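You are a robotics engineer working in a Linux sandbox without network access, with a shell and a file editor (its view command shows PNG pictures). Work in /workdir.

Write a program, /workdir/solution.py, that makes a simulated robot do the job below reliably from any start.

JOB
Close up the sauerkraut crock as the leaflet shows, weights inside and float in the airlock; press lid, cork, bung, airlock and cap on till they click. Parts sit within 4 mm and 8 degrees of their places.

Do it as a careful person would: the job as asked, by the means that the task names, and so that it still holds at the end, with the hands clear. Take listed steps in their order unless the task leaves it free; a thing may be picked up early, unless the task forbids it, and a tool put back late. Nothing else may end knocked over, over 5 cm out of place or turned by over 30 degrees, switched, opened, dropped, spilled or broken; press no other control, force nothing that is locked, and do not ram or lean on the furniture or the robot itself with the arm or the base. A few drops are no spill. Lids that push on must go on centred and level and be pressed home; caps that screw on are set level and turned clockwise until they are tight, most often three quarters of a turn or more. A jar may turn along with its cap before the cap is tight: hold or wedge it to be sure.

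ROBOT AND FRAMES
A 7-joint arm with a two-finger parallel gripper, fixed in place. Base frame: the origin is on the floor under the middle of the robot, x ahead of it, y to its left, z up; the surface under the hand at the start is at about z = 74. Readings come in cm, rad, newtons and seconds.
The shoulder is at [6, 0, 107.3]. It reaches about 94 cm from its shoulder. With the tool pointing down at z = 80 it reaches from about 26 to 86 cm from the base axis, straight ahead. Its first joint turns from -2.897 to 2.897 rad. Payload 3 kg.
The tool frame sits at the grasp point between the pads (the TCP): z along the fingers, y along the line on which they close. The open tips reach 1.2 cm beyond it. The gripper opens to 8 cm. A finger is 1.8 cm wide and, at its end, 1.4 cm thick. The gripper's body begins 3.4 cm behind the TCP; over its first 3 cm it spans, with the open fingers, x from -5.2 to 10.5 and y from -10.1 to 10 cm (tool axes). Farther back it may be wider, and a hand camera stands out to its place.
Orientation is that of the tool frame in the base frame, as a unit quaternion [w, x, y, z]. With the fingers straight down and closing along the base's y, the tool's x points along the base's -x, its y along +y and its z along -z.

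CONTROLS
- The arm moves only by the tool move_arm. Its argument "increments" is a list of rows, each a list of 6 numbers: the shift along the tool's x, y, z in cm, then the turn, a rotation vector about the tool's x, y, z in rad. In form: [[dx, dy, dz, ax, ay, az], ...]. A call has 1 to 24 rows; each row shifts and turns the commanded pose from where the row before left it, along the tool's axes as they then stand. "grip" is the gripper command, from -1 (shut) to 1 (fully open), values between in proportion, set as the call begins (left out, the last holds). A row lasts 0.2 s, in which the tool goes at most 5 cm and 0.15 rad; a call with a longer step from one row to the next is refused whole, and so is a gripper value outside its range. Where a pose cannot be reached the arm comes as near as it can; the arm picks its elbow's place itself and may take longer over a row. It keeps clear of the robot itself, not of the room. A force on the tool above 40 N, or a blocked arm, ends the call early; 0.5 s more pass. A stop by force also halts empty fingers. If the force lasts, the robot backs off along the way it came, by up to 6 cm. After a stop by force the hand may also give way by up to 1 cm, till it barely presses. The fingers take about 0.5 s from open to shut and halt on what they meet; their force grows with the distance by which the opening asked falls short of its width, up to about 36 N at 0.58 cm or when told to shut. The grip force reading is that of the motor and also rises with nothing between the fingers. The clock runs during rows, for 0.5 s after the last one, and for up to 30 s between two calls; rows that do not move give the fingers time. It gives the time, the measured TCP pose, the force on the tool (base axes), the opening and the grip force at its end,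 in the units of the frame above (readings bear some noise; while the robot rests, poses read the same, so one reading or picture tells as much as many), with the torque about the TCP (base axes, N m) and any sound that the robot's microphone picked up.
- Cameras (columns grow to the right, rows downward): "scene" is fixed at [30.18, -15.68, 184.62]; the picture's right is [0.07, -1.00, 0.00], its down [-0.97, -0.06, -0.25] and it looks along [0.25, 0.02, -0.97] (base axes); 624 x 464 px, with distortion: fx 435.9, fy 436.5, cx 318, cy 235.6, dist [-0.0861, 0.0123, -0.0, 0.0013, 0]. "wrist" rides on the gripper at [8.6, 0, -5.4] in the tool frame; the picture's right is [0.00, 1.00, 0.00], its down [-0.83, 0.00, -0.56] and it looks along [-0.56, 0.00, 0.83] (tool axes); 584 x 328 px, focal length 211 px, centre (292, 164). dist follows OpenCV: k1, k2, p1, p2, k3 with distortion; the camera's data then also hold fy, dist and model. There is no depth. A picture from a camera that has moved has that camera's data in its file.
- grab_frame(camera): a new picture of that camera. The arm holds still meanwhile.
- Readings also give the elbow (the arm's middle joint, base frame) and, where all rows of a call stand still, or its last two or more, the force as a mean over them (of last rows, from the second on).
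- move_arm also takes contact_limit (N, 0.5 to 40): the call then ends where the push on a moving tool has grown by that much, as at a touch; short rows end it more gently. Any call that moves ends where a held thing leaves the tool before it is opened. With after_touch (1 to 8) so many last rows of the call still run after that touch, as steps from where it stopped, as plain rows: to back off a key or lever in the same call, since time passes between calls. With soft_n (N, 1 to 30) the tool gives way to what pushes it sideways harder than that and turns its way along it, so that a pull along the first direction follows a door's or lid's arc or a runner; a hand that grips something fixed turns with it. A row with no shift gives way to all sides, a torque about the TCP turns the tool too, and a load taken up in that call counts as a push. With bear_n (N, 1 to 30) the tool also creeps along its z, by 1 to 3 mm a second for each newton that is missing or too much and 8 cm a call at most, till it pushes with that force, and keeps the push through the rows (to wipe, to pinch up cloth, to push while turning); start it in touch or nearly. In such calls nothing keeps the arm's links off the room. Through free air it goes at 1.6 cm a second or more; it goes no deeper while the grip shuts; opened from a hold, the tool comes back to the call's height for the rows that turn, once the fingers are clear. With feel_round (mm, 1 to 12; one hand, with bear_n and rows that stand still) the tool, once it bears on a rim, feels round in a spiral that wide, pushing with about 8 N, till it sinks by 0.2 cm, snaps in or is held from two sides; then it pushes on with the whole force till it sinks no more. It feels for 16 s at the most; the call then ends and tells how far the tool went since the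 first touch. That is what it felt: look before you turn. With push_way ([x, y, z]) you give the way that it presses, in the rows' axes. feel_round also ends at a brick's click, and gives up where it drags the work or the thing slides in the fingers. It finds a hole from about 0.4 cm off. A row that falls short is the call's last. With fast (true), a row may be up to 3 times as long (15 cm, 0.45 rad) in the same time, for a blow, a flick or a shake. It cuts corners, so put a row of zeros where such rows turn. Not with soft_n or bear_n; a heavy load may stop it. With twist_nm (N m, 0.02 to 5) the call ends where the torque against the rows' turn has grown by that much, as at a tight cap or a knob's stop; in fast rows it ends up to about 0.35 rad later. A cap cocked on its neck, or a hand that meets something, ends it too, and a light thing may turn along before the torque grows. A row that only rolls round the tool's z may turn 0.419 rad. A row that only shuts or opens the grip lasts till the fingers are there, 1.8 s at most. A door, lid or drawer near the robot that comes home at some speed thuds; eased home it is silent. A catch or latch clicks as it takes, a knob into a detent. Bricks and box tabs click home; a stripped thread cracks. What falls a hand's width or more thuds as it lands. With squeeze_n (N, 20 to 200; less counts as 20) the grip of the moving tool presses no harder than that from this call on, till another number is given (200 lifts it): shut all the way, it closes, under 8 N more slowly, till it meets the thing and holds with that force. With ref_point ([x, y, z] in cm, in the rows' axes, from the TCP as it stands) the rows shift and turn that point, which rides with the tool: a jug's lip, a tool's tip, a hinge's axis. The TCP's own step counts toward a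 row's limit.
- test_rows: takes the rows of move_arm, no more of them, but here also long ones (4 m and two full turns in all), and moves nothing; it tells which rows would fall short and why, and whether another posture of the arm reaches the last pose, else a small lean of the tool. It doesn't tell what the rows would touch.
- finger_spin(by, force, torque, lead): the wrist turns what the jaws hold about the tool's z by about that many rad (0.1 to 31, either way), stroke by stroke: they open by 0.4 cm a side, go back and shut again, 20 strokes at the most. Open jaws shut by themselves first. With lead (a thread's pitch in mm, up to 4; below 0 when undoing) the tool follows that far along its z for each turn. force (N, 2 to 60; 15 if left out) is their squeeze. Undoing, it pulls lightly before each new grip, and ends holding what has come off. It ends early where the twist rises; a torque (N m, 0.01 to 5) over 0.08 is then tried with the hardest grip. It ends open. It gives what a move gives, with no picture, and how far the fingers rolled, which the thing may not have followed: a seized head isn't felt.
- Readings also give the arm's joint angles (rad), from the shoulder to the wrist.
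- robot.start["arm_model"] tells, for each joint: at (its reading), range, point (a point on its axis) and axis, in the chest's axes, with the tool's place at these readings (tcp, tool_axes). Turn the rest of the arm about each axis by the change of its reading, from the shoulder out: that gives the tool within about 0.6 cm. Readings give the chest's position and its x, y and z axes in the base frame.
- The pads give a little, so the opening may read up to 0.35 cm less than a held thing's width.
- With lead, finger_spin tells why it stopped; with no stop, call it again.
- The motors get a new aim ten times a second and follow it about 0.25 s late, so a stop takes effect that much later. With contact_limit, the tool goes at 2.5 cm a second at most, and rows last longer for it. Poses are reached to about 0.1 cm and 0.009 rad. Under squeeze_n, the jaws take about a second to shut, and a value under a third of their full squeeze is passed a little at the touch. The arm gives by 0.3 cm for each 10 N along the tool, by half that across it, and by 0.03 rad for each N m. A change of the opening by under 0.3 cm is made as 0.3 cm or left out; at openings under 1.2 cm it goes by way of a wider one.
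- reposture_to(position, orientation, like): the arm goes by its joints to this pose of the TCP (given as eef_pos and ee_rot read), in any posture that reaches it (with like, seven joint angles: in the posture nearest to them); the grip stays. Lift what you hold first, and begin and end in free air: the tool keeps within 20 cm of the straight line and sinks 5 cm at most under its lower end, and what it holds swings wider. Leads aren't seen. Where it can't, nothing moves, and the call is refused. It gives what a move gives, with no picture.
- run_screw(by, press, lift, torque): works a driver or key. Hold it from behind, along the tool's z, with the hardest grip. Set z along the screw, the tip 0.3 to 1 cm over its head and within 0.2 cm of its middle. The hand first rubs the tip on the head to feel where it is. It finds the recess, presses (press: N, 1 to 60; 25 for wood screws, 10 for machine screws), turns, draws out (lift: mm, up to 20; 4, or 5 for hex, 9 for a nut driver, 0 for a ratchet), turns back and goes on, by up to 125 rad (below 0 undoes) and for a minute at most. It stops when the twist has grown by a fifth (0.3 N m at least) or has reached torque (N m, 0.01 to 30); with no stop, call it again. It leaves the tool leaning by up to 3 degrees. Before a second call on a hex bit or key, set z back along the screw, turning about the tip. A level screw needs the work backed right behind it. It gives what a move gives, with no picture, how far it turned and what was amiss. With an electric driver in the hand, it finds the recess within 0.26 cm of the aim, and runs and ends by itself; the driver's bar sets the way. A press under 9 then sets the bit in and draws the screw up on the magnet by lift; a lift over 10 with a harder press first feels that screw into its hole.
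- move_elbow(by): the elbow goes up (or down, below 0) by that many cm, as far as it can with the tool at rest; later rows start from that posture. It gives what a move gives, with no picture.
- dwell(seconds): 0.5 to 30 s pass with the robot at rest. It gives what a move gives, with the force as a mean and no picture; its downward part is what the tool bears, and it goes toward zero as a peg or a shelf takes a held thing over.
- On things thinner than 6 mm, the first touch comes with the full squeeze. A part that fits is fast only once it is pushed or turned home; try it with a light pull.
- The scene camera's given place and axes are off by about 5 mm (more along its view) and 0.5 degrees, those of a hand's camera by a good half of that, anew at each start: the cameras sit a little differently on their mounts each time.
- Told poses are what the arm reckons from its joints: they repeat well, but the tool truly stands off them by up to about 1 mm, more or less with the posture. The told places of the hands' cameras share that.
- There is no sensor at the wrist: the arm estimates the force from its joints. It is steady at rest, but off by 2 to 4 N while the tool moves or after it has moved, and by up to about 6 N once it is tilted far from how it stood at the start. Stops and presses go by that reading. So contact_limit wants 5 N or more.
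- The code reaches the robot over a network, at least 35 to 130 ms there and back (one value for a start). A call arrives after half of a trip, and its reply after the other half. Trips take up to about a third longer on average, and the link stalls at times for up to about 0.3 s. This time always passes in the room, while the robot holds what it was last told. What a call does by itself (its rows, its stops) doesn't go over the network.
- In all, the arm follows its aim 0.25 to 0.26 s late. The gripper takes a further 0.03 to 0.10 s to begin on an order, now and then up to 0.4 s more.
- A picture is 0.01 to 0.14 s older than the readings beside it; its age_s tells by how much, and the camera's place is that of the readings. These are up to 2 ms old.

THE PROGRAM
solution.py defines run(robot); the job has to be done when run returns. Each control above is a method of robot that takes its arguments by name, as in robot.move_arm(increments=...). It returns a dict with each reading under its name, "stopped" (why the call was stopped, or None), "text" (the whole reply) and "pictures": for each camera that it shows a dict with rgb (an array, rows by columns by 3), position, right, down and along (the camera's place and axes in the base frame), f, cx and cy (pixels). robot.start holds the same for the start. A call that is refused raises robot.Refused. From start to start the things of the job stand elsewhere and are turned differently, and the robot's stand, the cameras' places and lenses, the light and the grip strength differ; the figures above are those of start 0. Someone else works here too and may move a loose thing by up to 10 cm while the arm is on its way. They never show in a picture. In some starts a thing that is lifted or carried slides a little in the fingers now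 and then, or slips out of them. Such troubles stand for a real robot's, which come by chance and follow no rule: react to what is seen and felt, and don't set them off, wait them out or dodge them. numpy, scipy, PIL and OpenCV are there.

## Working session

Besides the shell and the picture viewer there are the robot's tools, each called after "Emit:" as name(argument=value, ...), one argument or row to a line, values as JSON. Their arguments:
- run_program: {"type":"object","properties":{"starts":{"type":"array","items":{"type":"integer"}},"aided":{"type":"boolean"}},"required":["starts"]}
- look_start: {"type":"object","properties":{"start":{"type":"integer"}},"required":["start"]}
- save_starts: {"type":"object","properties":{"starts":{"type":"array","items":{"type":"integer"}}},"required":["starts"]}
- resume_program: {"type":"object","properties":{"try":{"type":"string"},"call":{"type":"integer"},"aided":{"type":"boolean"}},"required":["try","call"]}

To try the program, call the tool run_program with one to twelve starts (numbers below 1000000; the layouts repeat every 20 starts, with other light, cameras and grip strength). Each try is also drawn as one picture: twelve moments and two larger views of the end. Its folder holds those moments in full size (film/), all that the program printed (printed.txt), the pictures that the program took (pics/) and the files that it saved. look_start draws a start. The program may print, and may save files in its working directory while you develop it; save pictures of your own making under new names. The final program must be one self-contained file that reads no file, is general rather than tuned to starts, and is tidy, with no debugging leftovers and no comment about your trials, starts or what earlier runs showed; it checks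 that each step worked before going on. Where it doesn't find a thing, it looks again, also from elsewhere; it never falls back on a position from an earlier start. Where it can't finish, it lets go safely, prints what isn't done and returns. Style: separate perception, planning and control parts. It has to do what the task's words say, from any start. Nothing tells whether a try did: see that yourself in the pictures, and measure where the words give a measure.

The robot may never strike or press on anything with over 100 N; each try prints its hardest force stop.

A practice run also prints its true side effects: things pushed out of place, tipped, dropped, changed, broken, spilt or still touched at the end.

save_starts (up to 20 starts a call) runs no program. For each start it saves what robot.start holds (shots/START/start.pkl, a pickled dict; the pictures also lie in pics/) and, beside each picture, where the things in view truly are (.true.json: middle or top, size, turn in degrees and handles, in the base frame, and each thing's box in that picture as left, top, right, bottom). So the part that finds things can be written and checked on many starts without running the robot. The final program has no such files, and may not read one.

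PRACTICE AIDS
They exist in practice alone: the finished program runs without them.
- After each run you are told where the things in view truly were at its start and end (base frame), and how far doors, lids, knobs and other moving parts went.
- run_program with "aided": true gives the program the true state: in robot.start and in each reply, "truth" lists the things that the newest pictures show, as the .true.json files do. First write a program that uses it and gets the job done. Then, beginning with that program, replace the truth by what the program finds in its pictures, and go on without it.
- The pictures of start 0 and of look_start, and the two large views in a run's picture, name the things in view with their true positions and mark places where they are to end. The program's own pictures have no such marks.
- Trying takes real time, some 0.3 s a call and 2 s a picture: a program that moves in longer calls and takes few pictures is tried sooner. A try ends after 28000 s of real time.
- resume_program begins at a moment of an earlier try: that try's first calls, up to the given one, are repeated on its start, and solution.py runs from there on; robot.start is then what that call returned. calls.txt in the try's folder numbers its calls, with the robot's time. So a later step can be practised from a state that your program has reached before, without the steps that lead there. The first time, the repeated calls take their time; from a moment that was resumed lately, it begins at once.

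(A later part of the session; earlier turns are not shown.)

```bash
cd /workdir; cat src/45_plan.py; cat dev/tail.py dev/tr
```

```text
def box_distances(boxes, points):
    """Signed distance from each box to the nearest of the points."""
    if not len(points):
        return np.full(len(boxes), 9.0)
    out = np.abs(points[None] - boxes.mean(axis=1)[:, None]) - (boxes[:, 1] - boxes[:, 0])[:, None] / 2
    return (norm(np.maximum(out, 0), axis=2) + np.minimum(out.max(axis=2), 0)).min(axis=1)


class Room:
    """The free space round some things. Past the table's edge there may be a wall."""

    def __init__(self, things, table, shoulder):
        self.tree = cKDTree(np.vstack([np.zeros((1, 3))] + [thing.points for thing in things]))
        self.table, self.shoulder = table, shoulder

    def gaps(self, tool, opening):
        """The gaps from the fingers to the things, and from the hand's body to the things or the table."""
        near = self.tree.data[self.tree.query_ball_point(apply(tool, (0, 0, -7)), 16)]
        gaps = box_distances(hand_boxes(opening), apply(inv(tool), near))
        lowest = apply(tool, hand_corners(opening)[FINGER_BOXES:])[..., 2].min()
        return gaps[:FINGER_BOXES].min(), min(gaps[FINGER_BOXES:].min(), lowest - TABLE)

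    def arm_gap(self, balls):
        """The gap from the forearm and the wrist to the things, the table and what lies past its edge."""
        free = np.minimum(self.tree.query(balls, distance_upper_bound=20)[0], balls[:, 2] - TABLE)
        inside = np.maximum(depth_within(self.table, balls) + 3, 56 - norm((balls - self.shoulder)[:, :2], axis=1))
        return (np.minimum(free, inside) - BALL_RADII).min()

    def load_gap(self, tool, load):
        return np.inf if load is None else self.tree.query(apply(tool, load.points[::5]))[0].min()

    def transit_gap(self, tool, balls, opening, load):
        over_table = apply(tool, hand_corners(opening)[0] if load is None else load.samples(40))[:, 2].min() - TABLE
        return min(*self.gaps(tool, opening), self.arm_gap(balls), self.load_gap(tool, load), over_table / 3)


def crowding(gap, least, ample):
    """The cost of a gap: none if it is ample, infinite under the least."""
    return np.inf if gap < least else 2.5 * (max(ample - gap, 0) / (ample - least)) ** 2


def travel(a, b):
    return 0.12 * np.abs(a - b).sum(axis=-1)


def in_steps(stops, step):
    """Postures along the straight ways between the stops, no joint turning more than step at a time."""
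    counts = [int(np.abs(b - a).max() / step) + 2 for a, b in zip(stops, stops[1:])]
    return np.vstack([np.linspace(a, b, count)[1:] for a, b, count in zip(stops, stops[1:], counts)])


# The hand comes in at high in that posture and goes on by hover to goal.
Way = collections.namedtuple("Way", "cost posture high hover goal")
Pick = collections.namedtuple("Pick", "cost grasp way")


class Planner:
    """Chooses grasps, ways and viewpoints for the scene as it is known."""

    def __init__(self, kinematics, camera, scene):
        self.kin, self.camera, self.scene = kinematics, camera, scene

    def room(self, *without):
        return Room(self.scene.others(*without), self.scene.table, self.kin.shoulder)

    def drawn_in(self, tool, reach=74.0):
        """The pose shifted level toward the shoulder till its wrist is within that reach."""
        wrist = apply(tool, -21 * Z) - self.kin.shoulder
        out = norm(wrist[:2])
        return shifted(tool, -level(heading(wrist)) * max(out - np.sqrt(max(reach ** 2 - wrist[2] ** 2, 0)), 0))

    def raised(self, tool, load=None):
        """The pose lifted till the hand and its load would pass over the crock."""
        points = hand_corners(6.0).reshape(-1, 3)
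        lowest = ((points if load is None else np.vstack([points, load.points])) @ tool[2, :3]).min() + tool[2, 3]
        crock = self.scene.things["crock"].shape if "crock" in self.scene.things else SHAPES["crock"]
        return shifted(tool, max(TABLE + crock.height + 3.5 - lowest, 2.0) * Z)

    def ways(self, goals, hovers, openings, room, load=None):
        """For each goal the way there; its cost is infinite where it is blocked or out of reach."""
        highs = [self.drawn_in(self.raised(hover, load)) for hover in hovers]
        costs, q = np.zeros(len(goals)), self.kin.seeds(np.array(goals))
        for poses, share in ((goals, 1.0), (hovers, 0.5), (highs, 0.2)):
            for i in np.flatnonzero(np.isfinite(costs)):
                fingers, body = room.gaps(poses[i], openings[i])
                costs[i] += share * (crowding(fingers, 0.05, 0.3 if load else 1.2) + crowding(body, 0.4, 2.0))
            left = np.flatnonzero(np.isfinite(costs))
            if len(left):
                q[left], strain = self.kin.inverse([poses[i] for i in left], q[left])
                crowded = [crowding(room.arm_gap(balls), 0.0, 4.0) for balls in self.kin.balls(q[left])]
                costs[left] += share * (strain + crowded)
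        return [Way(*each) for each in zip(costs, q, highs, hovers, goals)]

    def picks(self, name, thing, posture):
        """The grasps that the hand can get to, the best first. It comes in along its fingers, where
        the camera shows the part, or else straight down."""
        picks, room = [], self.room(name)
        least = min(room.load_gap(np.eye(4), thing) - 0.1, 0.5)
        for thorough, from_above in ((False, False), (True, False), (True, True)):
            options = [grasp for grasp in grasps(thing, thorough)
                       if room.load_gap(grasp.tool, Thing(thing.kind, grasp.held)) > least]
            goals = [grasp.tool for grasp in options]
            hovers = [shifted(goal, 5 * Z) if from_above else goal @ pose(-6 * Z) for goal in goals]
            ways = self.ways(goals, hovers, [grasp.opening for grasp in options], room) if options else []
            picks += [Pick(grasp.cost + way.cost + from_above + travel(way.posture, posture), grasp, way)
                      for grasp, way in zip(options, ways) if np.isfinite(way.cost)]
            if any(pick.cost < 4 for pick in picks):
                break
        return sorted(picks, key=lambda pick: pick.cost)

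    def set_downs(self, name, load, places, opening, height):
        """The ways to bring a load, given in the hand's frame, down from that height to each place."""
        goals = [place @ inv(load.pose) for place in places]
        hovers = [shifted(goal, height * Z) for goal in goals]
        return self.ways(goals, hovers, [opening] * len(goals), self.room(name), load)

    def fitting(self, name, load, width, posture, spins=SPINS):
        """The best way to fit the load in the crock, and how far it is then turned on its seat."""
        crock = self.scene.things["crock"]
        spins = [0.0] if name == "second weight" else spins
        places = [shifted(self.scene.seat(name, spin), FALLS.get(name, 0.0) * Z) for spin in spins]
        ways = self.set_downs(name, load, places, width + SLACK, entry_depth(name) + 1.0)
        costs = np.array([way.cost + travel(way.posture, posture) for way in ways])
        if name == "first weight":
            opposite = [shifted(way.goal, 2 * (crock.middle - way.goal[:3, 3]) * [1, 1, 0]) for way in ways]
            costs += self.kin.inverse(opposite)[1]
        if name == "lid":
            costs += [1.5 * max(place[:3, 0] @ unit(crock.middle - self.kin.shoulder) + 0.3, 0) for place in places]
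        best = costs.argmin()
        return ways[best]._replace(cost=costs[best]), spins[best]

    def direct_pick(self, name, picks):
        """The pick from which the part is best fitted at once, with the cost of both; or None."""
        best, tried = None, set()
        for pick in picks:
            if pick.grasp.style is None or pick.grasp.style in tried or (best and pick.cost >= best.cost):
                continue
            tried.add(pick.grasp.style)
            load = Thing(kind_of(name), pick.grasp.held)
            cost = pick.cost + self.fitting(name, load, pick.grasp.width, pick.way.posture)[0].cost
            if cost < (best.cost if best else np.inf):
                best = pick._replace(cost=cost)
        return best

    def free_spots(self, name, near):
        """Places on the table within easy reach and far from other things, the best first."""
        spots = np.array([self.kin.shoulder * [1, 1, 0] + out * level(azimuth) + TABLE * Z
                          for out in (42, 48, 54, 60, 66) for azimuth in np.arange(-60, 100, 6) * DEG])
        free = np.minimum(self.room(name).tree.query(spots)[0], depth_within(self.scene.table, spots))
        from_crock = norm((spots - self.scene.things["crock"].middle)[:, :2], axis=1)
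        costs = (np.maximum(14 - free, 0) / 3 + np.maximum(28 - from_crock, 0) / 4
                 + np.abs(norm((spots - self.kin.shoulder)[:, :2], axis=1) - 54) / 12 + norm(spots - near, axis=1) / 60)
        return [spots[i] for i in np.argsort(costs) if free[i] > SHAPES[kind_of(name)].reach + 3]

    def lay_downs(self, name, load, taken, opening, posture):
        """Good ways to lay a load on a free spot as it was taken, each with the part as it will lie."""
        for spot in self.free_spots(name, taken.middle)[:8:2]:
            there = taken.moved(pose(spot - taken.middle)).at_rest(TABLE)
            places = [there.turned(spin) for spin in SPINS]
            ways = self.set_downs(name, load, [place.pose for place in places], opening, 2.0)
            facing = np.array([place.pose[:3, 2] @ unit((spot - self.kin.shoulder) * [1, 1, 0]) for place in places])
            costs = [way.cost + travel(way.posture, posture) for way in ways] + 1.5 * facing
            yield from ((ways[i], places[i]) for i in np.argsort(costs)[:2] if np.isfinite(costs[i]))

    def parking(self, name, picks):
        """A pick and a way to lay the part down where it can be taken as it is fitted; or None."""
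        for pick in picks[:12:3]:
            load = Thing(kind_of(name), pick.grasp.held)
            for way, place in self.lay_downs(name, load, load.moved(pick.grasp.tool), pick.grasp.opening,
                                             pick.way.posture):
                if self.direct_pick(name, self.picks(name, place, way.posture)):
                    return pick, way
        return None

    def gets_harder(self, name, posture):
        """Whether a part will be much harder to get at once the parts before it are on the crock."""
        def best(planner):
            return min([pick.cost for pick in planner.picks(name, self.scene.things[name], posture)] + [np.inf])

        later = best(Planner(self.kin, self.camera, self.scene.foreseen(name)))
        return later > 6 and best(self) < later - 3

    def thumb_press(self, name, opening, posture):
        """The best way to set the fingertips on a part's top from above."""
        part, room = self.scene.things[name], self.room("crock", name)
        top = apply(part.pose, part.shape.height * Z)
        goals = [pose(top + tip_reach(R, 0.0, -Z) * Z, R) for R in map(tool_axes, SPINS[::2])]
        ways = self.ways(goals, [shifted(goal, 1.5 * Z) for goal in goals], [opening] * len(goals), room)
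        return min(ways, key=lambda way: way.cost + travel(way.posture, posture))

    def free_poses(self, tools, opening, gap):
        """Postures for poses in free air, and their cost, which is infinite with less than that gap."""
        room, (q, costs) = self.room(), self.kin.inverse(tools)
        for i, balls in enumerate(self.kin.balls(q)):
            if np.isfinite(costs[i]):
                costs[i] += crowding(room.transit_gap(tools[i], balls, opening, self.scene.load), gap, 2 * gap)
        return q, costs

    def viewpoint(self, name, thing, distance, opening, posture, used=()):
        """A posture that shows a thing well, steeply from above and from no side used before; or None."""
        azimuth, mount = heading(thing.middle - self.kin.shoulder), self.camera.mount
        rays = [(side, -0.15, 1) for side in ((0, -0.85, 0.85) if self.scene.load else (0,))]
        tools = []
        for ray, yaw, pitch in itertools.product(rays, np.arange(-3, 5) * 0.6, (-0.7, -0.45, -0.2, 0.05, 0.3)):
            R = tool_axes(azimuth + yaw, pitch)
            tools.append(pose(thing.middle - R @ apply(mount, distance * unit(ray)), R))
        q, costs = self.free_poses(tools, opening, 2.5)
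        for i in np.flatnonzero(np.isfinite(costs)):
            sight = Sight(self.camera, tools[i], opening)
            back = sight.eye - thing.middle
            costs[i] += (travel(q[i], posture) + 2 * angle_between(back, Z) ** 2
                         + 8 * (1 - sight.share_shown(thing, self.scene.in_the_way(name, tools[i])))
                         + sum(12 * max(0.5 - angle_between(back, eye - thing.middle), 0) for eye in used))
        return q[costs.argmin()] if np.isfinite(costs.min()) else None

    def station(self, out, azimuth, height, pitch, opening):
        """The posture that holds the camera at that place round the shoulder, or None if it isn't safe."""
        R = tool_axes(azimuth, pitch)
        eye = self.kin.shoulder * [1, 1, 0] + out * level(azimuth) + (TABLE + height) * Z
        q, costs = self.free_poses([pose(eye - R @ self.camera.mount[:3, 3], R)], opening, 2.0)
        return q[0] if np.isfinite(costs[0]) else None

    def route(self, start, end, opening):
        """Postures in short steps from start to end: straight, or else up and drawn in on the way."""
        room, tried = self.room(), []
        for shares, rise, reach in (((), 0, 0), ((0.5,), 8, 66), ((0.1, 0.9), 8, 60), ((0, 0.5, 1), 16, 50)):
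            stops = [start + share * (end - start) for share in shares]
            if stops:
                tools = [self.drawn_in(shifted(tool, rise * Z), reach) for tool in self.kin.forward(np.array(stops))[0]]
                stops = list(self.kin.inverse(tools, stops)[0])
            stops = [start] + stops + [end]
            q = in_steps(stops, 0.06)
            gaps = [room.transit_gap(tool, balls, opening, self.scene.load)
                    for tool, balls in zip(self.kin.forward(q)[0], self.kin.balls(q))]
            tried.append((min(gaps), in_steps(stops, 0.9)))
            if min(gaps) > min(3.0, gaps[0] - 0.3, gaps[-1] - 0.3):
                break
        return max(tried, key=lambda each: each[0])[1]




# ---------------- dev tail
import pickle, time, traceback
np.set_printoptions(precision=2, suppress=True, linewidth=200)
_NAMES={'sauerkraut crock':'crock','cabbage plate':'plate','crock weight':'weight','airlock float':'float','crock lid':'lid','cork':'cork','rubber bung':'bung','airlock':'airlock','airlock cap':'cap','airlock stand':'stand','leaflet':'leaflet'}
_T=[]; _P=[]; _S={'depth':0,'n':0,'clock':0,'truth':[], 'job':None}
def _t(*a): _T.append(f"{_S['n']:4d} {_S['clock']:6.1f} "+'  '*_S['depth']+' '.join(str(x) for x in a))
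class _Spy:
    def __init__(s,r): s.r=r; s.start=r.start; s.Refused=r.Refused
    def __getattr__(s,name):
        f=getattr(s.r,name)
        def call(**kw):
            _S['n']+=1
            try: o=f(**kw)
            except s.r.Refused as e: _t('REFUSED',name,e); raise
            if name=='grab_frame':
                _S['truth']=o.get('truth') or []
                return o
            _S['clock']=o['clock']
            extra=[l for l in o['text'].split('\n') if l and not l.startswith(('clock','eef_pos','ee_rot','ft_','gripper_','joint','elbow','chest'))]
            k={a:round(b,2) for a,b in kw.items() if a not in('increments','position','orientation','like','push_way')}
            if name!='dwell': _t('.',name[:4],len(kw.get('increments',[])),k or '','p',np.array(o['eef_pos']),'F',np.round(o['ft_force'],0),'w',o['gripper_width'],'STOP '+str(o['stopped'])[8:52] if o['stopped'] else '',[e[:150] for e in extra if 'picture' not in e and not e.startswith(('stopped','mean force','stops so'))] or '')
            return o
        return call
def _err(th):
    kind=th.kind.split()[-1]
    c=[t for t in _S['truth'] if _NAMES.get(t['name'])==kind]
    mid=apply(th.pose,SHAPES[kind].middle)
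    if not c: return f'at {mid}'
    t=min(c,key=lambda t:norm(mid-t['centre']))
    return f"at {mid} err {mid-t['centre']} tilt {np.degrees(angle_between(th.pose[:3,2],Z)):.1f}/{t['tilt']} yaw {np.degrees(heading(th.pose[:3,0])):.0f}/{t['yaw']}"
def _wrap(cls,name,after=None):
    f=getattr(cls,name)
    def g(self,*a,**k):
        if cls is Job: _t('>',name,*[x for x in a if isinstance(x,str)])
        _S['depth']+=1; t0=time.process_time()
        try: r=f(self,*a,**k)
        except Exception as e: _t('!!',type(e).__name__,e); raise
        finally: _S['depth']-=1
        if after: _t('<',name,*[x for x in a[:1] if isinstance(x,str)],f'({time.process_time()-t0:.0f}s)',after(self,r,*a))
        return r
    setattr(cls,name,g)
def _look(f):
    def g(self):
        got={}; G=self.robot.grab_frame
        class R:
            def __getattr__(s,n): return getattr(robot,n)
            def grab_frame(s,**k): got['o']=G(**k); return got['o']
        robot=self.robot; self.robot=R()
        try: v=f(self)
        finally: self.robot=robot
        sc=_S['job'].scene; v.index=len(_P)
        _P.append(dict(rgb=got['o']['pictures']['wrist']['rgb'],tool=v.tool,w=v.opening,truth=_S['truth'],call=_S['n'],fitted=list(sc.fitted),things={n:(t.kind,t.pose) for n,t in sc.things.items()},load=sc.load and (sc.load.kind,sc.load.pose)))
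        _t('pic',v.index)
        return v
    return g
Arm.look=_look(Arm.look)
def _sup(sc,name,views):
    return f"sup {np.array([support(sc.things[name],[v],sc.in_the_way(name,v.tool)) for v in views])} n {[len(seen_edges(sc.things[name],v,sc.in_the_way(name,v.tool))[0]) for v in views]}"
for _n in [n for n,f in vars(Job).items() if callable(f) and not n.startswith('_') and n not in('go_to','rise','hand_over_seat','height_left','run','persist','view_of')]:
    _wrap(Job,_n,(lambda s,r,*a:f'{r} '+(f'left {s.height_left(a[0]):.2f}' if s.scene.load else '')) if _n in('insert','line_up','secure') else None)
_wrap(Scene,'locate',lambda s,r,name,views,*a:f'{r} {_err(s.things[name])} {_sup(s,name,views)}')
_wrap(Scene,'search',lambda s,r,names,*a:''.join(f'\n                {n} '+(_err(s.things[n]) if n in s.things else 'NONE') for n in names))
_wrap(Scene,'trace_crock',lambda s,r,*a:r)
_wrap(Scene,'follow_load',lambda s,r,view,*a:f'{r} held {s.load.pose[:3,3]} {_err(s.load.moved(view.tool))} sup {support(s.load.moved(view.tool),[view],s.others()):.2f}')
_wrap(Scene,'locate_on_seat',lambda s,r,name,views,*a:f'{r} {_err(s.things[name])} off {s.things[name].pose[:3,3]-s.nearest_seat(name)[:3,3]} {_sup(s,name,views)}')
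_wrap(Planner,'picks',lambda s,r,*a:np.array([p.cost for p in r[:3]]))
_wrap(Planner,'direct_pick',lambda s,r,*a:r and f'{r.cost:.1f} {np.degrees(r.grasp.style).round()}')
_wrap(Hole,'note_touch',lambda s,r,p:f'{p} rim {s.expected_rim:.2f} {r}')
def run(robot):
    job=None
    try:
        job=_S['job']=Job(_Spy(robot)); job.run()
    except Exception: print(traceback.format_exc()[-200:]); _T.append(traceback.format_exc())
    finally:
        open('trace.txt','w').write('\n'.join(_T)+'\n')
        pickle.dump(dict(pics=_P,camera=job and vars(job.arm.camera),table=job and job.scene.table,hue=job and job.scene.hue,start={k:v for k,v in robot.start.items()}),open('log.pkl','wb'))
        print('calls',_S['n'],'pics',len(_P),'clock',_S['clock'])
#!/bin/bash
# tr run [from] [to] [all]
f=$(ls -d /workdir/runs/$1*|head -1)/trace.txt
awk -v a=${2:-0} -v b=${3:-99999} '/^ *[0-9]+ +[0-9.]+ /{on=($1>=a&&$1<=b)} on' $f | sed "s/ \['stops so far[^]]*\]/ /" | uniq | if [ -z "$4" ]; then grep -v ' \. \(repo\|move\).* w [0-9.]* *$\|pic \|> check_n\|< picks\|> watch\|> fetch'; else cat; fi | sed -E 's/^ *([0-9]+) +[0-9.]+ +/\1 /; s/ \([0-9]+s\)//; s/\[ +/[/g; s/  +/ /g; s/STOP in row [0-9]+: the force on the tool changed.*by/TOUCH/; s/ at \[[^]]*\] err/ err/' | cut -c1-170
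```

```bash
cd /workdir; cat dev/e3.py dev/mkexp.py; ls runs | tail -12; grep -rh "left the tool" runs/*/printed.txt runs/*/trace.txt 2>/dev/null | cut -c1-260 | tail -8; cat runs/020*/printed.txt | cut -c1-220 | head -40
```

```text
def run(robot):
    a=XArm(robot); a.note(robot.move_arm(increments=[a.STILL],grip=1.72/4-1)); print(a.opening,a.o['gripper_force'],a.o['clock'])
    t=a.true('cork'); print(t)
    a.shift(1.5*Z,0.4); a.shift(4.3*Z,1.0);  a.shift(12.4*Z)
    for k in range(4):
        ok=a.shift(np.array([-3,-5,0]),0.8); print(a.o['clock'],a.tool[:3,3],a.opening,a.o['gripper_force'],a.extra())
        if not ok: break
    robot.dwell(seconds=2); a.shift(8*Z); print([t for t in robot.grab_frame(camera='scene')['truth']+robot.grab_frame(camera='wrist')['truth'] if t['name']=='cork'])
import glob,sys
parts=[open(f).read() for f in sorted(glob.glob('/workdir/src/*.py')) if '60_' not in f]
open('/workdir/solution.py','w').write('\n\n'.join(parts)+'''
np.set_printoptions(precision=2, suppress=True, linewidth=200)
class XArm(Arm):
    def __init__(s,robot): s.robot,s.held_width,s.has_clicked=robot,None,False; s.note(robot.start)
    def note(s,o): s.o=o; return Arm.note(s,o)
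    def extra(s): return str(s.o['stopped'] or '')[:230],[l[:300] for l in s.o['text'].split('\\n') if l and not l.startswith(('clock','eef_pos','ee_rot','ft_','gripper_','joint','elbow','chest','mean force','stopped'))]
    def true(s,name): return [t for t in s.robot.grab_frame(camera='wrist')['truth'] if t['name']==name][0]
'''+open(sys.argv[1]).read())
012_start19
013_start0
014_start0
015_start0
016_start0
017_start0
018_start2
018_start3
019_start0
019_start2
019_start3
020_start2
319.7 [54.46 17.54 93.76] 1.68 0.0 ('stopped in row 8: the held thing left the tool; the commanded pose is now the measured one', ['heard: thud'])
 148  226.1       . move 5  p [66.26  6.94 82.85] F [-0. -0. -2.] w 0.0 STOP stopped in row 5: the held thing left the tool; the commanded pose is now the measured one 
 114  175.0       . move 4  p [ 69.52 -35.24  92.54] F [-2.  2. -2.] w 0.0 STOP in row 4: the held thing left the tool; the  ['heard: thud']
 168  255.8       . move 5  p [60.67 14.36 81.77] F [-4. -1. -2.] w 0.0 STOP in row 4: the held thing left the tool; the  
  43   69.0       . move 4  p [ 48.9  -25.98  92.27] F [-1.  2. -0.] w 0.0 STOP in row 4: the held thing left the tool; the  
 208  316.6       . repo 0  p [62.42 28.75 96.08] F [-1.  0. -1.] w 0.0 STOP  thing left the tool; the commanded pose is  
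1.96 18.3 308.7
{'name': 'cork', 'centre': [62.4, 32.1, 75.0], 'size': [2.1, 2.1, 2.7], 'yaw': -135.0, 'tilt': 85, 'foot_top_z': [73.8, 76.2]}
315.4 [60.38 27.46 93.79] 1.96 19.0 ('', [])
317.6 [57.4  22.51 93.75] 1.96 18.3 ('', [])
319.7 [54.46 17.54 93.76] 1.68 0.0 ('stopped in row 8: the held thing left the tool; the commanded pose is now the measured one', ['heard: thud'])
[{'name': 'cork', 'centre': [54.4, 19.5, 74.9], 'size': [2.1, 2.1, 2.7], 'yaw': -81.0, 'tilt': 85, 'foot_top_z': [73.5, 76.3]}, {'name': 'cork', 'centre': [54.4, 19.5, 74.9], 'size': [2.1, 2.1, 2.7], 'yaw': -81.0, 'tilt'
```

```bash
cd /workdir; cat src/30_find.py src/20_view.py
```

```text
# ======================================================================================
# Perception: finding things on the table
# ======================================================================================

TABLE = 74.0
TABLE_SPREAD = np.array([0.15, 0.035, 0.05])

# The least support at which a thing counts as seen; weights and cork are faint against wood.
FAIR_SUPPORT = {"crock": 0.38, "half-weighted crock": 0.38, "closed crock": 0.38, "lid": 0.45, "plate": 0.45,
                "stand": 0.35, "weight": 0.27, "airlock": 0.38, "cap": 0.5, "bung": 0.5, "float": 0.5, "cork": 0.3}


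def table_hue(views):
    """The commonest strong hue in the views."""
    hues = np.vstack([view.colour[::4, ::4, 1:].reshape(-1, 2) for view in views])
    counts, *borders = np.histogram2d(*hues.T, bins=100, range=[(-1, 1)] * 2, weights=np.sum(hues ** 2, axis=1))
    peak = np.unravel_index(ndimage.gaussian_filter(counts, 1.0).argmax(), counts.shape)
    rough = np.array([border[i] + 0.01 for border, i in zip(borders, peak)])
    return np.median(hues[norm(hues - rough, axis=1) < 0.08], axis=0)


def table_colour(view, hue):
    """The table's colour in one view."""
    colours = view.colour[::4, ::4].reshape(-1, 3)
    alike = norm(colours[:, 1:] - hue, axis=1) < 0.06
    return np.r_[np.median(colours[alike if alike.any() else slice(None), 0]), hue]


def outline(thing, view):
    """The thing's convex outline in a view, in pixels."""
    points = thing.points
    ahead = apply(inv(view.pose), points)[:, 2] > 2
    return cv2.convexHull(np.round(view.project(points[ahead])).astype(np.int32)) if ahead.any() else None


class TopView:
    """A part of the table from above, put together from views."""

    CELL = 0.4

    def __init__(self, views, hue, middle, half_width):
        self.views, self.hue = views, hue
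        steps = np.arange(-half_width, half_width, self.CELL)
        self.cells = box_corners(middle[0] + steps, middle[1] + steps, [TABLE]).reshape(len(steps), -1, 3)

    def layers(self, height, others):
        """For each view the colours against the table's at that height over the cells, and their weight."""
        points = self.cells + height * Z
        for view in self.views:
            free = view.past_fingers.copy()
            for hull in (outline(other, view) for other in others):
                if hull is not None:
                    cv2.polylines(cv2.fillConvexPoly(free, hull, 0), [hull], True, 0, 3)
            pixels = view.project(points)
            weight = sample(free, pixels) * view.frames(pixels) / np.sum((points - view.eye) ** 2, axis=2) ** 2
            yield sample(view.colour, pixels) - table_colour(view, self.hue), weight

    def bare(self):
        """The cells at which some view shows the table's own colour."""
        shown = [(weight > 0) & (norm(colour[..., 1:] / TABLE_SPREAD[1:], axis=2) < 2.5)
                 for colour, weight in self.layers(0, [])]
        return ndimage.binary_opening(ndimage.binary_closing(np.any(shown, axis=0)), iterations=2)

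    def blobs(self, thing, others, allowed, by_tint):
        """Places where a patch of the thing's size stands out, by the thing's tint or by any colour."""
        points = thing.points
        height = (0.85 if thing.kind == "crock" else 0.5) * (points[:, 2].max() - TABLE)
        tint = np.array(TINTS[thing.kind]) / TABLE_SPREAD
        total, weights = 0, 1e-15
        for colour, weight in self.layers(height, others):
            if by_tint:
                share = (colour / TABLE_SPREAD) @ tint / (tint @ tint)
                share = np.clip(np.minimum(share, 3 - share), -0.5, 1.2)
            else:
                share = np.minimum(norm(colour / TABLE_SPREAD, axis=2) / 4, 1)
            total, weights = total + weight * share, weights + weight
        seen = (weights > 1e-12).astype(float)
        radius = np.sqrt(cv2.contourArea(hull_of(points)) / np.pi) / self.CELL
        inner, outer = (ndimage.gaussian_filter(total / weights, share * radius)
                        / (ndimage.gaussian_filter(seen, share * radius) + 0.1) for share in (0.55, 1.3))
        contrast = (inner - outer) * seen
        peaks = (contrast == ndimage.maximum_filter(contrast, int(2 * radius) | 1)) & (contrast > 0.04) & allowed
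        return self.cells[peaks][np.argsort(-contrast[peaks])[:5]]


def hull_of(cells):
    return cv2.convexHull(cells[:, :2].astype(np.float32))[:, 0]


def depth_within(hull, points):
    """How far points lie inside a convex polygon (below 0 outside)."""
    along = unit(np.roll(hull, -1, axis=0) - hull)
    inward = along[:, ::-1] * [-1, 1]
    return (points[..., :2] @ inward.T - np.sum(hull * inward, axis=1)).min(axis=-1)


def find_table(top):
    """The outline of the largest stretch of bare table."""
    labels, count = ndimage.label(top.bare())
    if not count:
        return None
    cells = top.cells[labels == np.bincount(labels[labels > 0]).argmax()]
    return cv2.approxPolyDP(hull_of(cells), 1.0, True)[:, 0]


def find_leaflet(top, shoulder):
    """The leaflet, by its straight foot with bare table ahead of it and beside it; or None."""
    bare, best_fit, best = top.bare().astype(np.float32), 0.6, None
    steps = np.arange(-64, 65) * top.CELL
    places = box_corners(steps, steps, [0]).reshape(len(steps), -1, 3)
    for yaw in np.arange(-np.pi, np.pi, 3 * DEG):
        deep, wide = places @ level(yaw), np.abs(places @ level(yaw + np.pi / 2))
        paper = (deep > 0) & (deep < 3) & (wide < 21)
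        ahead, beside = (deep < 0) & (deep > -2) & (wide < 21), (np.abs(deep - 1) < 2) & (np.abs(wide - 22) < 1)
        kernel = 0.6 * ahead / ahead.sum() + 0.4 * beside / beside.sum() - paper / paper.sum()
        fits = cv2.filter2D(bare, -1, kernel, borderType=cv2.BORDER_CONSTANT)
        fits *= unit(top.cells - shoulder) @ level(yaw) > 0.4
        if fits.max() > best_fit:
            foot = top.cells.reshape(-1, 3)[fits.argmax()]
            best_fit, best = fits.max(), pose(foot + 9.65 * level(yaw), rot(yaw * Z)) @ RESTS["leaflet"][0]
    return None if best is None else refine(Thing("leaflet", best), top.views, [], reaches=(5, 3))


def tint_fine(thing, views, others, hue):
    """What is taken off a thing's support where no view shows it in the colour of its kind. Glare can
    hide the colour of the large glazed parts, so their fine is small."""
    errors, wanted = [np.inf], np.array(TINTS[thing.kind])
    for view in views:
        points = thing.samples(150)
        points = points[view.shows(points, others + [thing])]
        if len(points):
            pixels = view.project(0.85 * points + 0.15 * thing.middle)
            tint = np.median(sample(view.colour, pixels), axis=0) - table_colour(view, hue)
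            errors.append(norm((tint - wanted) / (TABLE_SPREAD * [1.5, 1, 1] + 0.2 * np.abs(wanted))))
    return min(0.15 * max(min(errors) - 1.5, 0), 0.1 if thing.shape.reach > 5 else 1)


def candidates(kind, top, others, allowed):
    """Matches for a thing of that kind, the likeliest first, each with its support."""
    for by_tint, rest in itertools.product((True, False), RESTS[kind]):
        for place in top.blobs(Thing(kind, pose(TABLE * Z) @ rest), others, allowed, by_tint):
            thing = Thing(kind, pose(place) @ rest)
            views = clearest(thing, top.views, others, 3)
            if views:
                thing, fit = match(thing, views, others, 0.8 + 0.2 * thing.shape.reach, np.pi)
                yield thing, fit - tint_fine(thing, views, others, top.hue)


def find(kind, top, others, allowed):
    """The best match for a thing of that kind in the top view, or None."""
    best, best_fit = None, FAIR_SUPPORT[kind]
    for thing, fit in candidates(kind, top, others, allowed):
        if fit > best_fit:
            best, best_fit = thing, fit
        if fit > FAIR_SUPPORT[kind] + 0.15:
            break
    return best
# ======================================================================================
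# Perception: pictures and edge fits
# ======================================================================================

OPPONENTS = np.array([[1 / 3, 1.3, 0], [1 / 3, -1.3, 0.9], [1 / 3, 0, -0.9]], np.float32)
BLACK_LEVEL = 15.0
FAINTEST_EDGE = 0.02


def sample(image, pixels):
    """The image's values at pixels (any shape ending in 2), interpolated."""
    flat = pixels.reshape(-1, 2).astype(np.float32)
    padded = np.resize(flat, (len(flat) // 512 + 1, 512, 2))
    values = cv2.remap(image, padded, None, cv2.INTER_LINEAR, borderMode=cv2.BORDER_REPLICATE)
    return values.reshape(-1, *image.shape[2:])[:len(flat)].reshape(pixels.shape[:-1] + image.shape[2:])


class Camera:
    """The hand's camera: its lens, and its pose in the tool frame."""

    def __init__(self, picture, tool):
        self.focal, self.centre = picture["f"], np.array([picture["cx"], picture["cy"]]) - 0.5
        self.size = np.array(picture["rgb"].shape[1::-1])
        axes = Rotation.from_matrix(np.array([picture[axis] for axis in ("right", "down", "along")]).T)
        self.mount = inv(tool) @ pose(picture["position"], axes.as_matrix())


class Sight:
    """What the camera can see with the hand at some pose and opening."""

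    def __init__(self, camera, tool, opening):
        self.camera, self.tool, self.opening = camera, tool, opening

    @property
    def pose(self):
        return self.tool @ self.camera.mount

    @property
    def eye(self):
        return self.pose[:3, 3]

    def pixel_size(self, point):
        return norm(point - self.eye) / self.camera.focal

    def project(self, points):
        local = apply(inv(self.pose), points)
        return self.camera.focal * local[..., :2] / np.maximum(local[..., 2:], 0.1) + self.camera.centre

    def frames(self, pixels):
        return np.all((pixels > 3) & (pixels < self.camera.size - 4), axis=-1)

    def shows(self, points, others):
        """Which points lie in the picture, behind neither a finger nor one of the other things."""
        eye = self.camera.mount[:3, 3]
        way = apply(inv(self.tool), points) - eye
        shown = self.frames(self.project(points))
        for box in hand_boxes(self.opening)[:FINGER_BOXES]:
            ends = (box + [[-0.1], [0.1]] - eye) / (way[..., None, :] + 1e-9)
            enter, leave = ends.min(axis=-2).max(axis=-1), ends.max(axis=-2).min(axis=-1)
            shown &= (enter > leave) | (enter > 1) | (leave < 0)
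        for other in others:
            shown[shown] = ~other.hides(points[shown], self.eye)
        return shown

    def share_shown(self, thing, others):
        return self.shows(thing.samples(60), others).mean()


class View(Sight):
    """A picture, with the pose and the opening of the hand that took it."""

    def __init__(self, camera, tool, opening, rgb):
        super().__init__(camera, tool, opening)
        self.rgb = cv2.GaussianBlur(np.asarray(rgb, np.float32), (0, 0), 0.7) + BLACK_LEVEL
        self.colour = np.log(self.rgb) @ OPPONENTS
        self.grain = self.edge_directions()

    def edge_directions(self):
        """For each pixel the edge's normal as cosine and sine of twice its angle, times its strength."""
        smooth = cv2.GaussianBlur(self.colour, (0, 0), 0.6)
        dx, dy = (cv2.Sobel(smooth, -1, *order, scale=1 / 8) for order in ((1, 0), (0, 1)))
        xx, yy, xy = (dx * dx).sum(2), (dy * dy).sum(2), (dx * dy).sum(2)
        return np.dstack([xx - yy, 2 * xy]) / (xx + yy + 0.04 ** 2)[..., None]

    def past_fingers(self):
        """A mask of the pixels that no finger covers."""
        mask = np.ones(self.rgb.shape[:2], np.float32)
        for box in hand_boxes(self.opening)[:FINGER_BOXES]:
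            corners = self.project(apply(self.tool, box_corners(*(box + [[-0.15], [0.15]]).T)))
            cv2.fillConvexPoly(mask, cv2.convexHull(np.round(corners).astype(np.int32)), 0)
        return mask

    def normals(self, points, tangents):
        """Pixels of edge points, and the edge's normal in the picture at each."""
        pixels = self.project(points)
        along = unit(self.project(points + 0.01 * tangents) - pixels)
        return pixels, np.stack([-along[:, 1], along[:, 0]], axis=1)

    def agreement(self, points, tangents, offsets):
        """For each offset, how well the shifted edge points lie along edges of the picture, summed."""
        nx, ny = self.normals(points, tangents)[1].T
        found = sample(self.grain, self.project(points + offsets[:, None]))
        return found[..., 0] @ (nx * nx - ny * ny) + found[..., 1] @ (2 * nx * ny)

    def nearest_edges(self, pixels, normals, reach):
        """How far along each normal the likeliest edge lies, and its contrast."""
        steps = np.arange(-reach - 1, reach + 1.01, 0.5)
        line = pixels[:, None] + steps[:, None] * normals[:, None]
        beside = normals[:, None, ::-1] * [1, -1]
        profile = sum(sample(self.rgb, line + side * beside) for side in (-1, 0, 1))
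        change = (profile[:, 2:] - profile[:, :-2]) / profile.mean(axis=1, keepdims=True)
        slope, steps = norm(change @ OPPONENTS, axis=2), steps[2:-2]
        before, here, after = slope[:, :-2], slope[:, 1:-1], slope[:, 2:]
        peaks = here * ((here >= after) & (here > before))
        best = np.arange(len(peaks)), (np.sqrt(peaks) * np.exp(-(steps / reach) ** 2)).argmax(axis=1)
        fine = (before - after)[best] / ((before + after - 2 * here)[best] - 1e-9)
        return steps[best[1]] + np.clip(fine / 4, -0.25, 0.25), peaks[best]

    def edge_terms(self, points, tangents, reach, axes, pivot):
        """For edge points: the way to the edges seen, its weight, and how a shift along the axes, a turn
        about the pivot and a swelling would move the points toward them."""
        pixels, normals = self.normals(points, tangents)
        gaps, contrast = self.nearest_edges(pixels, normals, reach)
        local = apply(inv(self.pose), points)
        pull = np.c_[normals, -np.sum(normals * local[:, :2], axis=1) / local[:, 2]] / local[:, 2:]
        pull = self.camera.focal * pull @ self.pose[:3, :3].T
        weights = np.clip(contrast / FAINTEST_EDGE - 0.7, 0, 3) / 3
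        swelling = np.sum(pull * (points - pivot), axis=1)
        return gaps, weights, np.c_[pull @ axes, np.cross(points - pivot, pull) @ axes, swelling]


def robust_step(terms, tolerance, spread, so_far, size_doubt=0.0):
    """The change of six pose numbers that closes the gaps, against their prior spread. The thing may
    look larger or smaller than its model by about the share size_doubt."""
    gaps, weights, slopes = (np.concatenate(part) for part in zip(*terms))
    slopes, step = slopes * np.r_[spread, size_doubt], np.zeros(7)
    strayed = np.r_[so_far / np.maximum(spread, 1e-9), 0]
    for _ in range(6):
        trust = weights / (1 + ((gaps - slopes @ step) / tolerance) ** 2)
        step = np.linalg.solve((slopes.T * trust) @ slopes + np.eye(7), (slopes.T * trust) @ gaps - strayed)
    return step[:6] * spread


def calibrate(camera, views):
    """Corrects the camera's place on the hand by where the views show the fingers."""
    edges = [(apply(v.tool, p), t @ v.tool[:3, :3].T) for v in views for p, t in [finger_edges(v.opening)]]
    offsets = grid((1.2, 0.1), (0.9, 0.1), (1.2, 0.1))
    fits = sum(v.agreement(p[::2], t[::2], offsets @ v.tool[:3, :3].T) for v, (p, t) in zip(views[:3], edges))
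    told, change = camera.mount, np.r_[offsets[fits.argmax()], 0, 0, 0]
    spread = np.array([0.4, 0.4, 0.4, 0.005, 0.005, 0.005])
    for reach in (4, 3, 2, 2, 0):
        camera.mount = inv(displacement(change, np.eye(3), np.zeros(3))) @ told
        if reach:
            terms = [v.edge_terms(p, t, reach, v.tool[:3, :3], v.tool[:3, 3]) for v, (p, t) in zip(views, edges)]
            change += robust_step(terms, reach / 3, spread, change)
```

```bash
cd /workdir; for r in 019_start0 019_start2 019_start3; do echo $r; grep -h "contact_limit': [56]" runs/$r/trace.txt | sed -E 's/ +/ /g' | cut -c1-190 | head -30; done
```

```text
019_start0
 53 92.4 . move 24 {'contact_limit': 5} p [ 44.8 -11.77 87.49] F [-1. 1. 4.] w 1.79 
 54 96.0 . move 24 {'contact_limit': 5} p [ 44.78 -11.75 86.41] F [-0. -2. 1.] w 1.79 STOP in row 15: the force on the tool changed by 
019_start2
 74 109.2 . move 24 {'contact_limit': 5} p [56.39 -5.45 87.47] F [-0. 1. -2.] w 1.78 
 75 114.6 . move 24 {'contact_limit': 5} p [56.38 -5.46 85.55] F [-3. 2. -2.] w 1.78 
 76 120.0 . move 24 {'contact_limit': 5} p [56.44 -5.45 83.64] F [-1. 2. 0.] w 1.78 
 77 121.1 . move 8 {'contact_limit': 5} p [56.41 -5.45 83.56] F [-1. 2. 1.] w 1.78 STOP in row 3: the force on the tool changed by a 
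 112 169.6 . move 24 {'contact_limit': 5} p [53.34 -6.17 87.23] F [-2. 2. -2.] w 1.19 
 113 175.0 . move 24 {'contact_limit': 5} p [53.36 -6.16 85.29] F [-2. 1. -3.] w 1.19 
 114 179.6 . move 24 {'contact_limit': 5} p [53.22 -6.2 83.93] F [-2. 3. -1.] w 1.19 STOP in row 20: the force on the tool changed by 
 147 224.1 . move 24 {'contact_limit': 5} p [59.25 -4.62 87.24] F [-0. 1. -4.] w 1.19 
 148 229.5 . move 24 {'contact_limit': 5} p [59.29 -4.63 85.35] F [-3. 2. -3.] w 1.19 
 149 234.5 . move 24 {'contact_limit': 5} p [59.28 -4.62 83.86] F [-0. 2. -0.] w 1.19 STOP in row 22: the force on the tool changed by 
 182 280.3 . move 20 {'contact_limit': 5} p [56.43 -5.35 88.4 ] F [-1. 1. -2.] w 4.38 STOP in row 14: the force on the tool changed by 
019_start3
 54 83.9 . move 24 {'contact_limit': 5} p [64.85 -4.67 87.57] F [-0. 0. 0.] w 1.77 
 55 89.3 . move 24 {'contact_limit': 5} p [64.83 -4.67 85.68] F [-1. -0. 0.] w 1.77 
 56 94.8 . move 24 {'contact_limit': 5} p [65.05 -4.67 83.74] F [-0. 0. 1.] w 1.77 
 57 96.4 . move 7 {'contact_limit': 5} p [65.08 -4.69 83.71] F [1. 0. 0.] w 1.77 STOP in row 5: the force on the tool changed by a 
 91 143.5 . move 24 {'contact_limit': 5} p [67.41 -3.23 87.43] F [ 0. -0. -2.] w 1.17 
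 92 148.9 . move 24 {'contact_limit': 5} p [67.42 -3.21 85.47] F [-2. 0. -2.] w 1.17 
 93 153.6 . move 24 {'contact_limit': 5} p [67.22 -3.22 83.99] F [-1. 1. 0.] w 1.17 STOP in row 20: the force on the tool changed by 
 125 197.9 . move 24 {'contact_limit': 5} p [62.15 -6.17 87.2 ] F [-1. -0. -0.] w 1.17 
 126 203.3 . move 24 {'contact_limit': 5} p [62.24 -6.13 85.41] F [0. 0. 1.] w 1.17 
 127 205.0 . move 24 {'contact_limit': 5} p [62.16 -6.13 85.22] F [ 0. -0. -1.] w 1.17 STOP in row 5: the force on the tool changed by a 
 172 260.6 . move 24 {'contact_limit': 5} p [62.11 -6.41 88.21] F [ 0. -0. -2.] w 1.14 
 173 266.1 . move 24 {'contact_limit': 5} p [62.06 -6.3 86.43] F [-1. -0. -0.] w 1.14 
 174 267.9 . move 24 {'contact_limit': 5} p [62.07 -6.33 86.2 ] F [-0. -1. -2.] w 1.14 STOP in row 6: the force on the tool changed by a 
```

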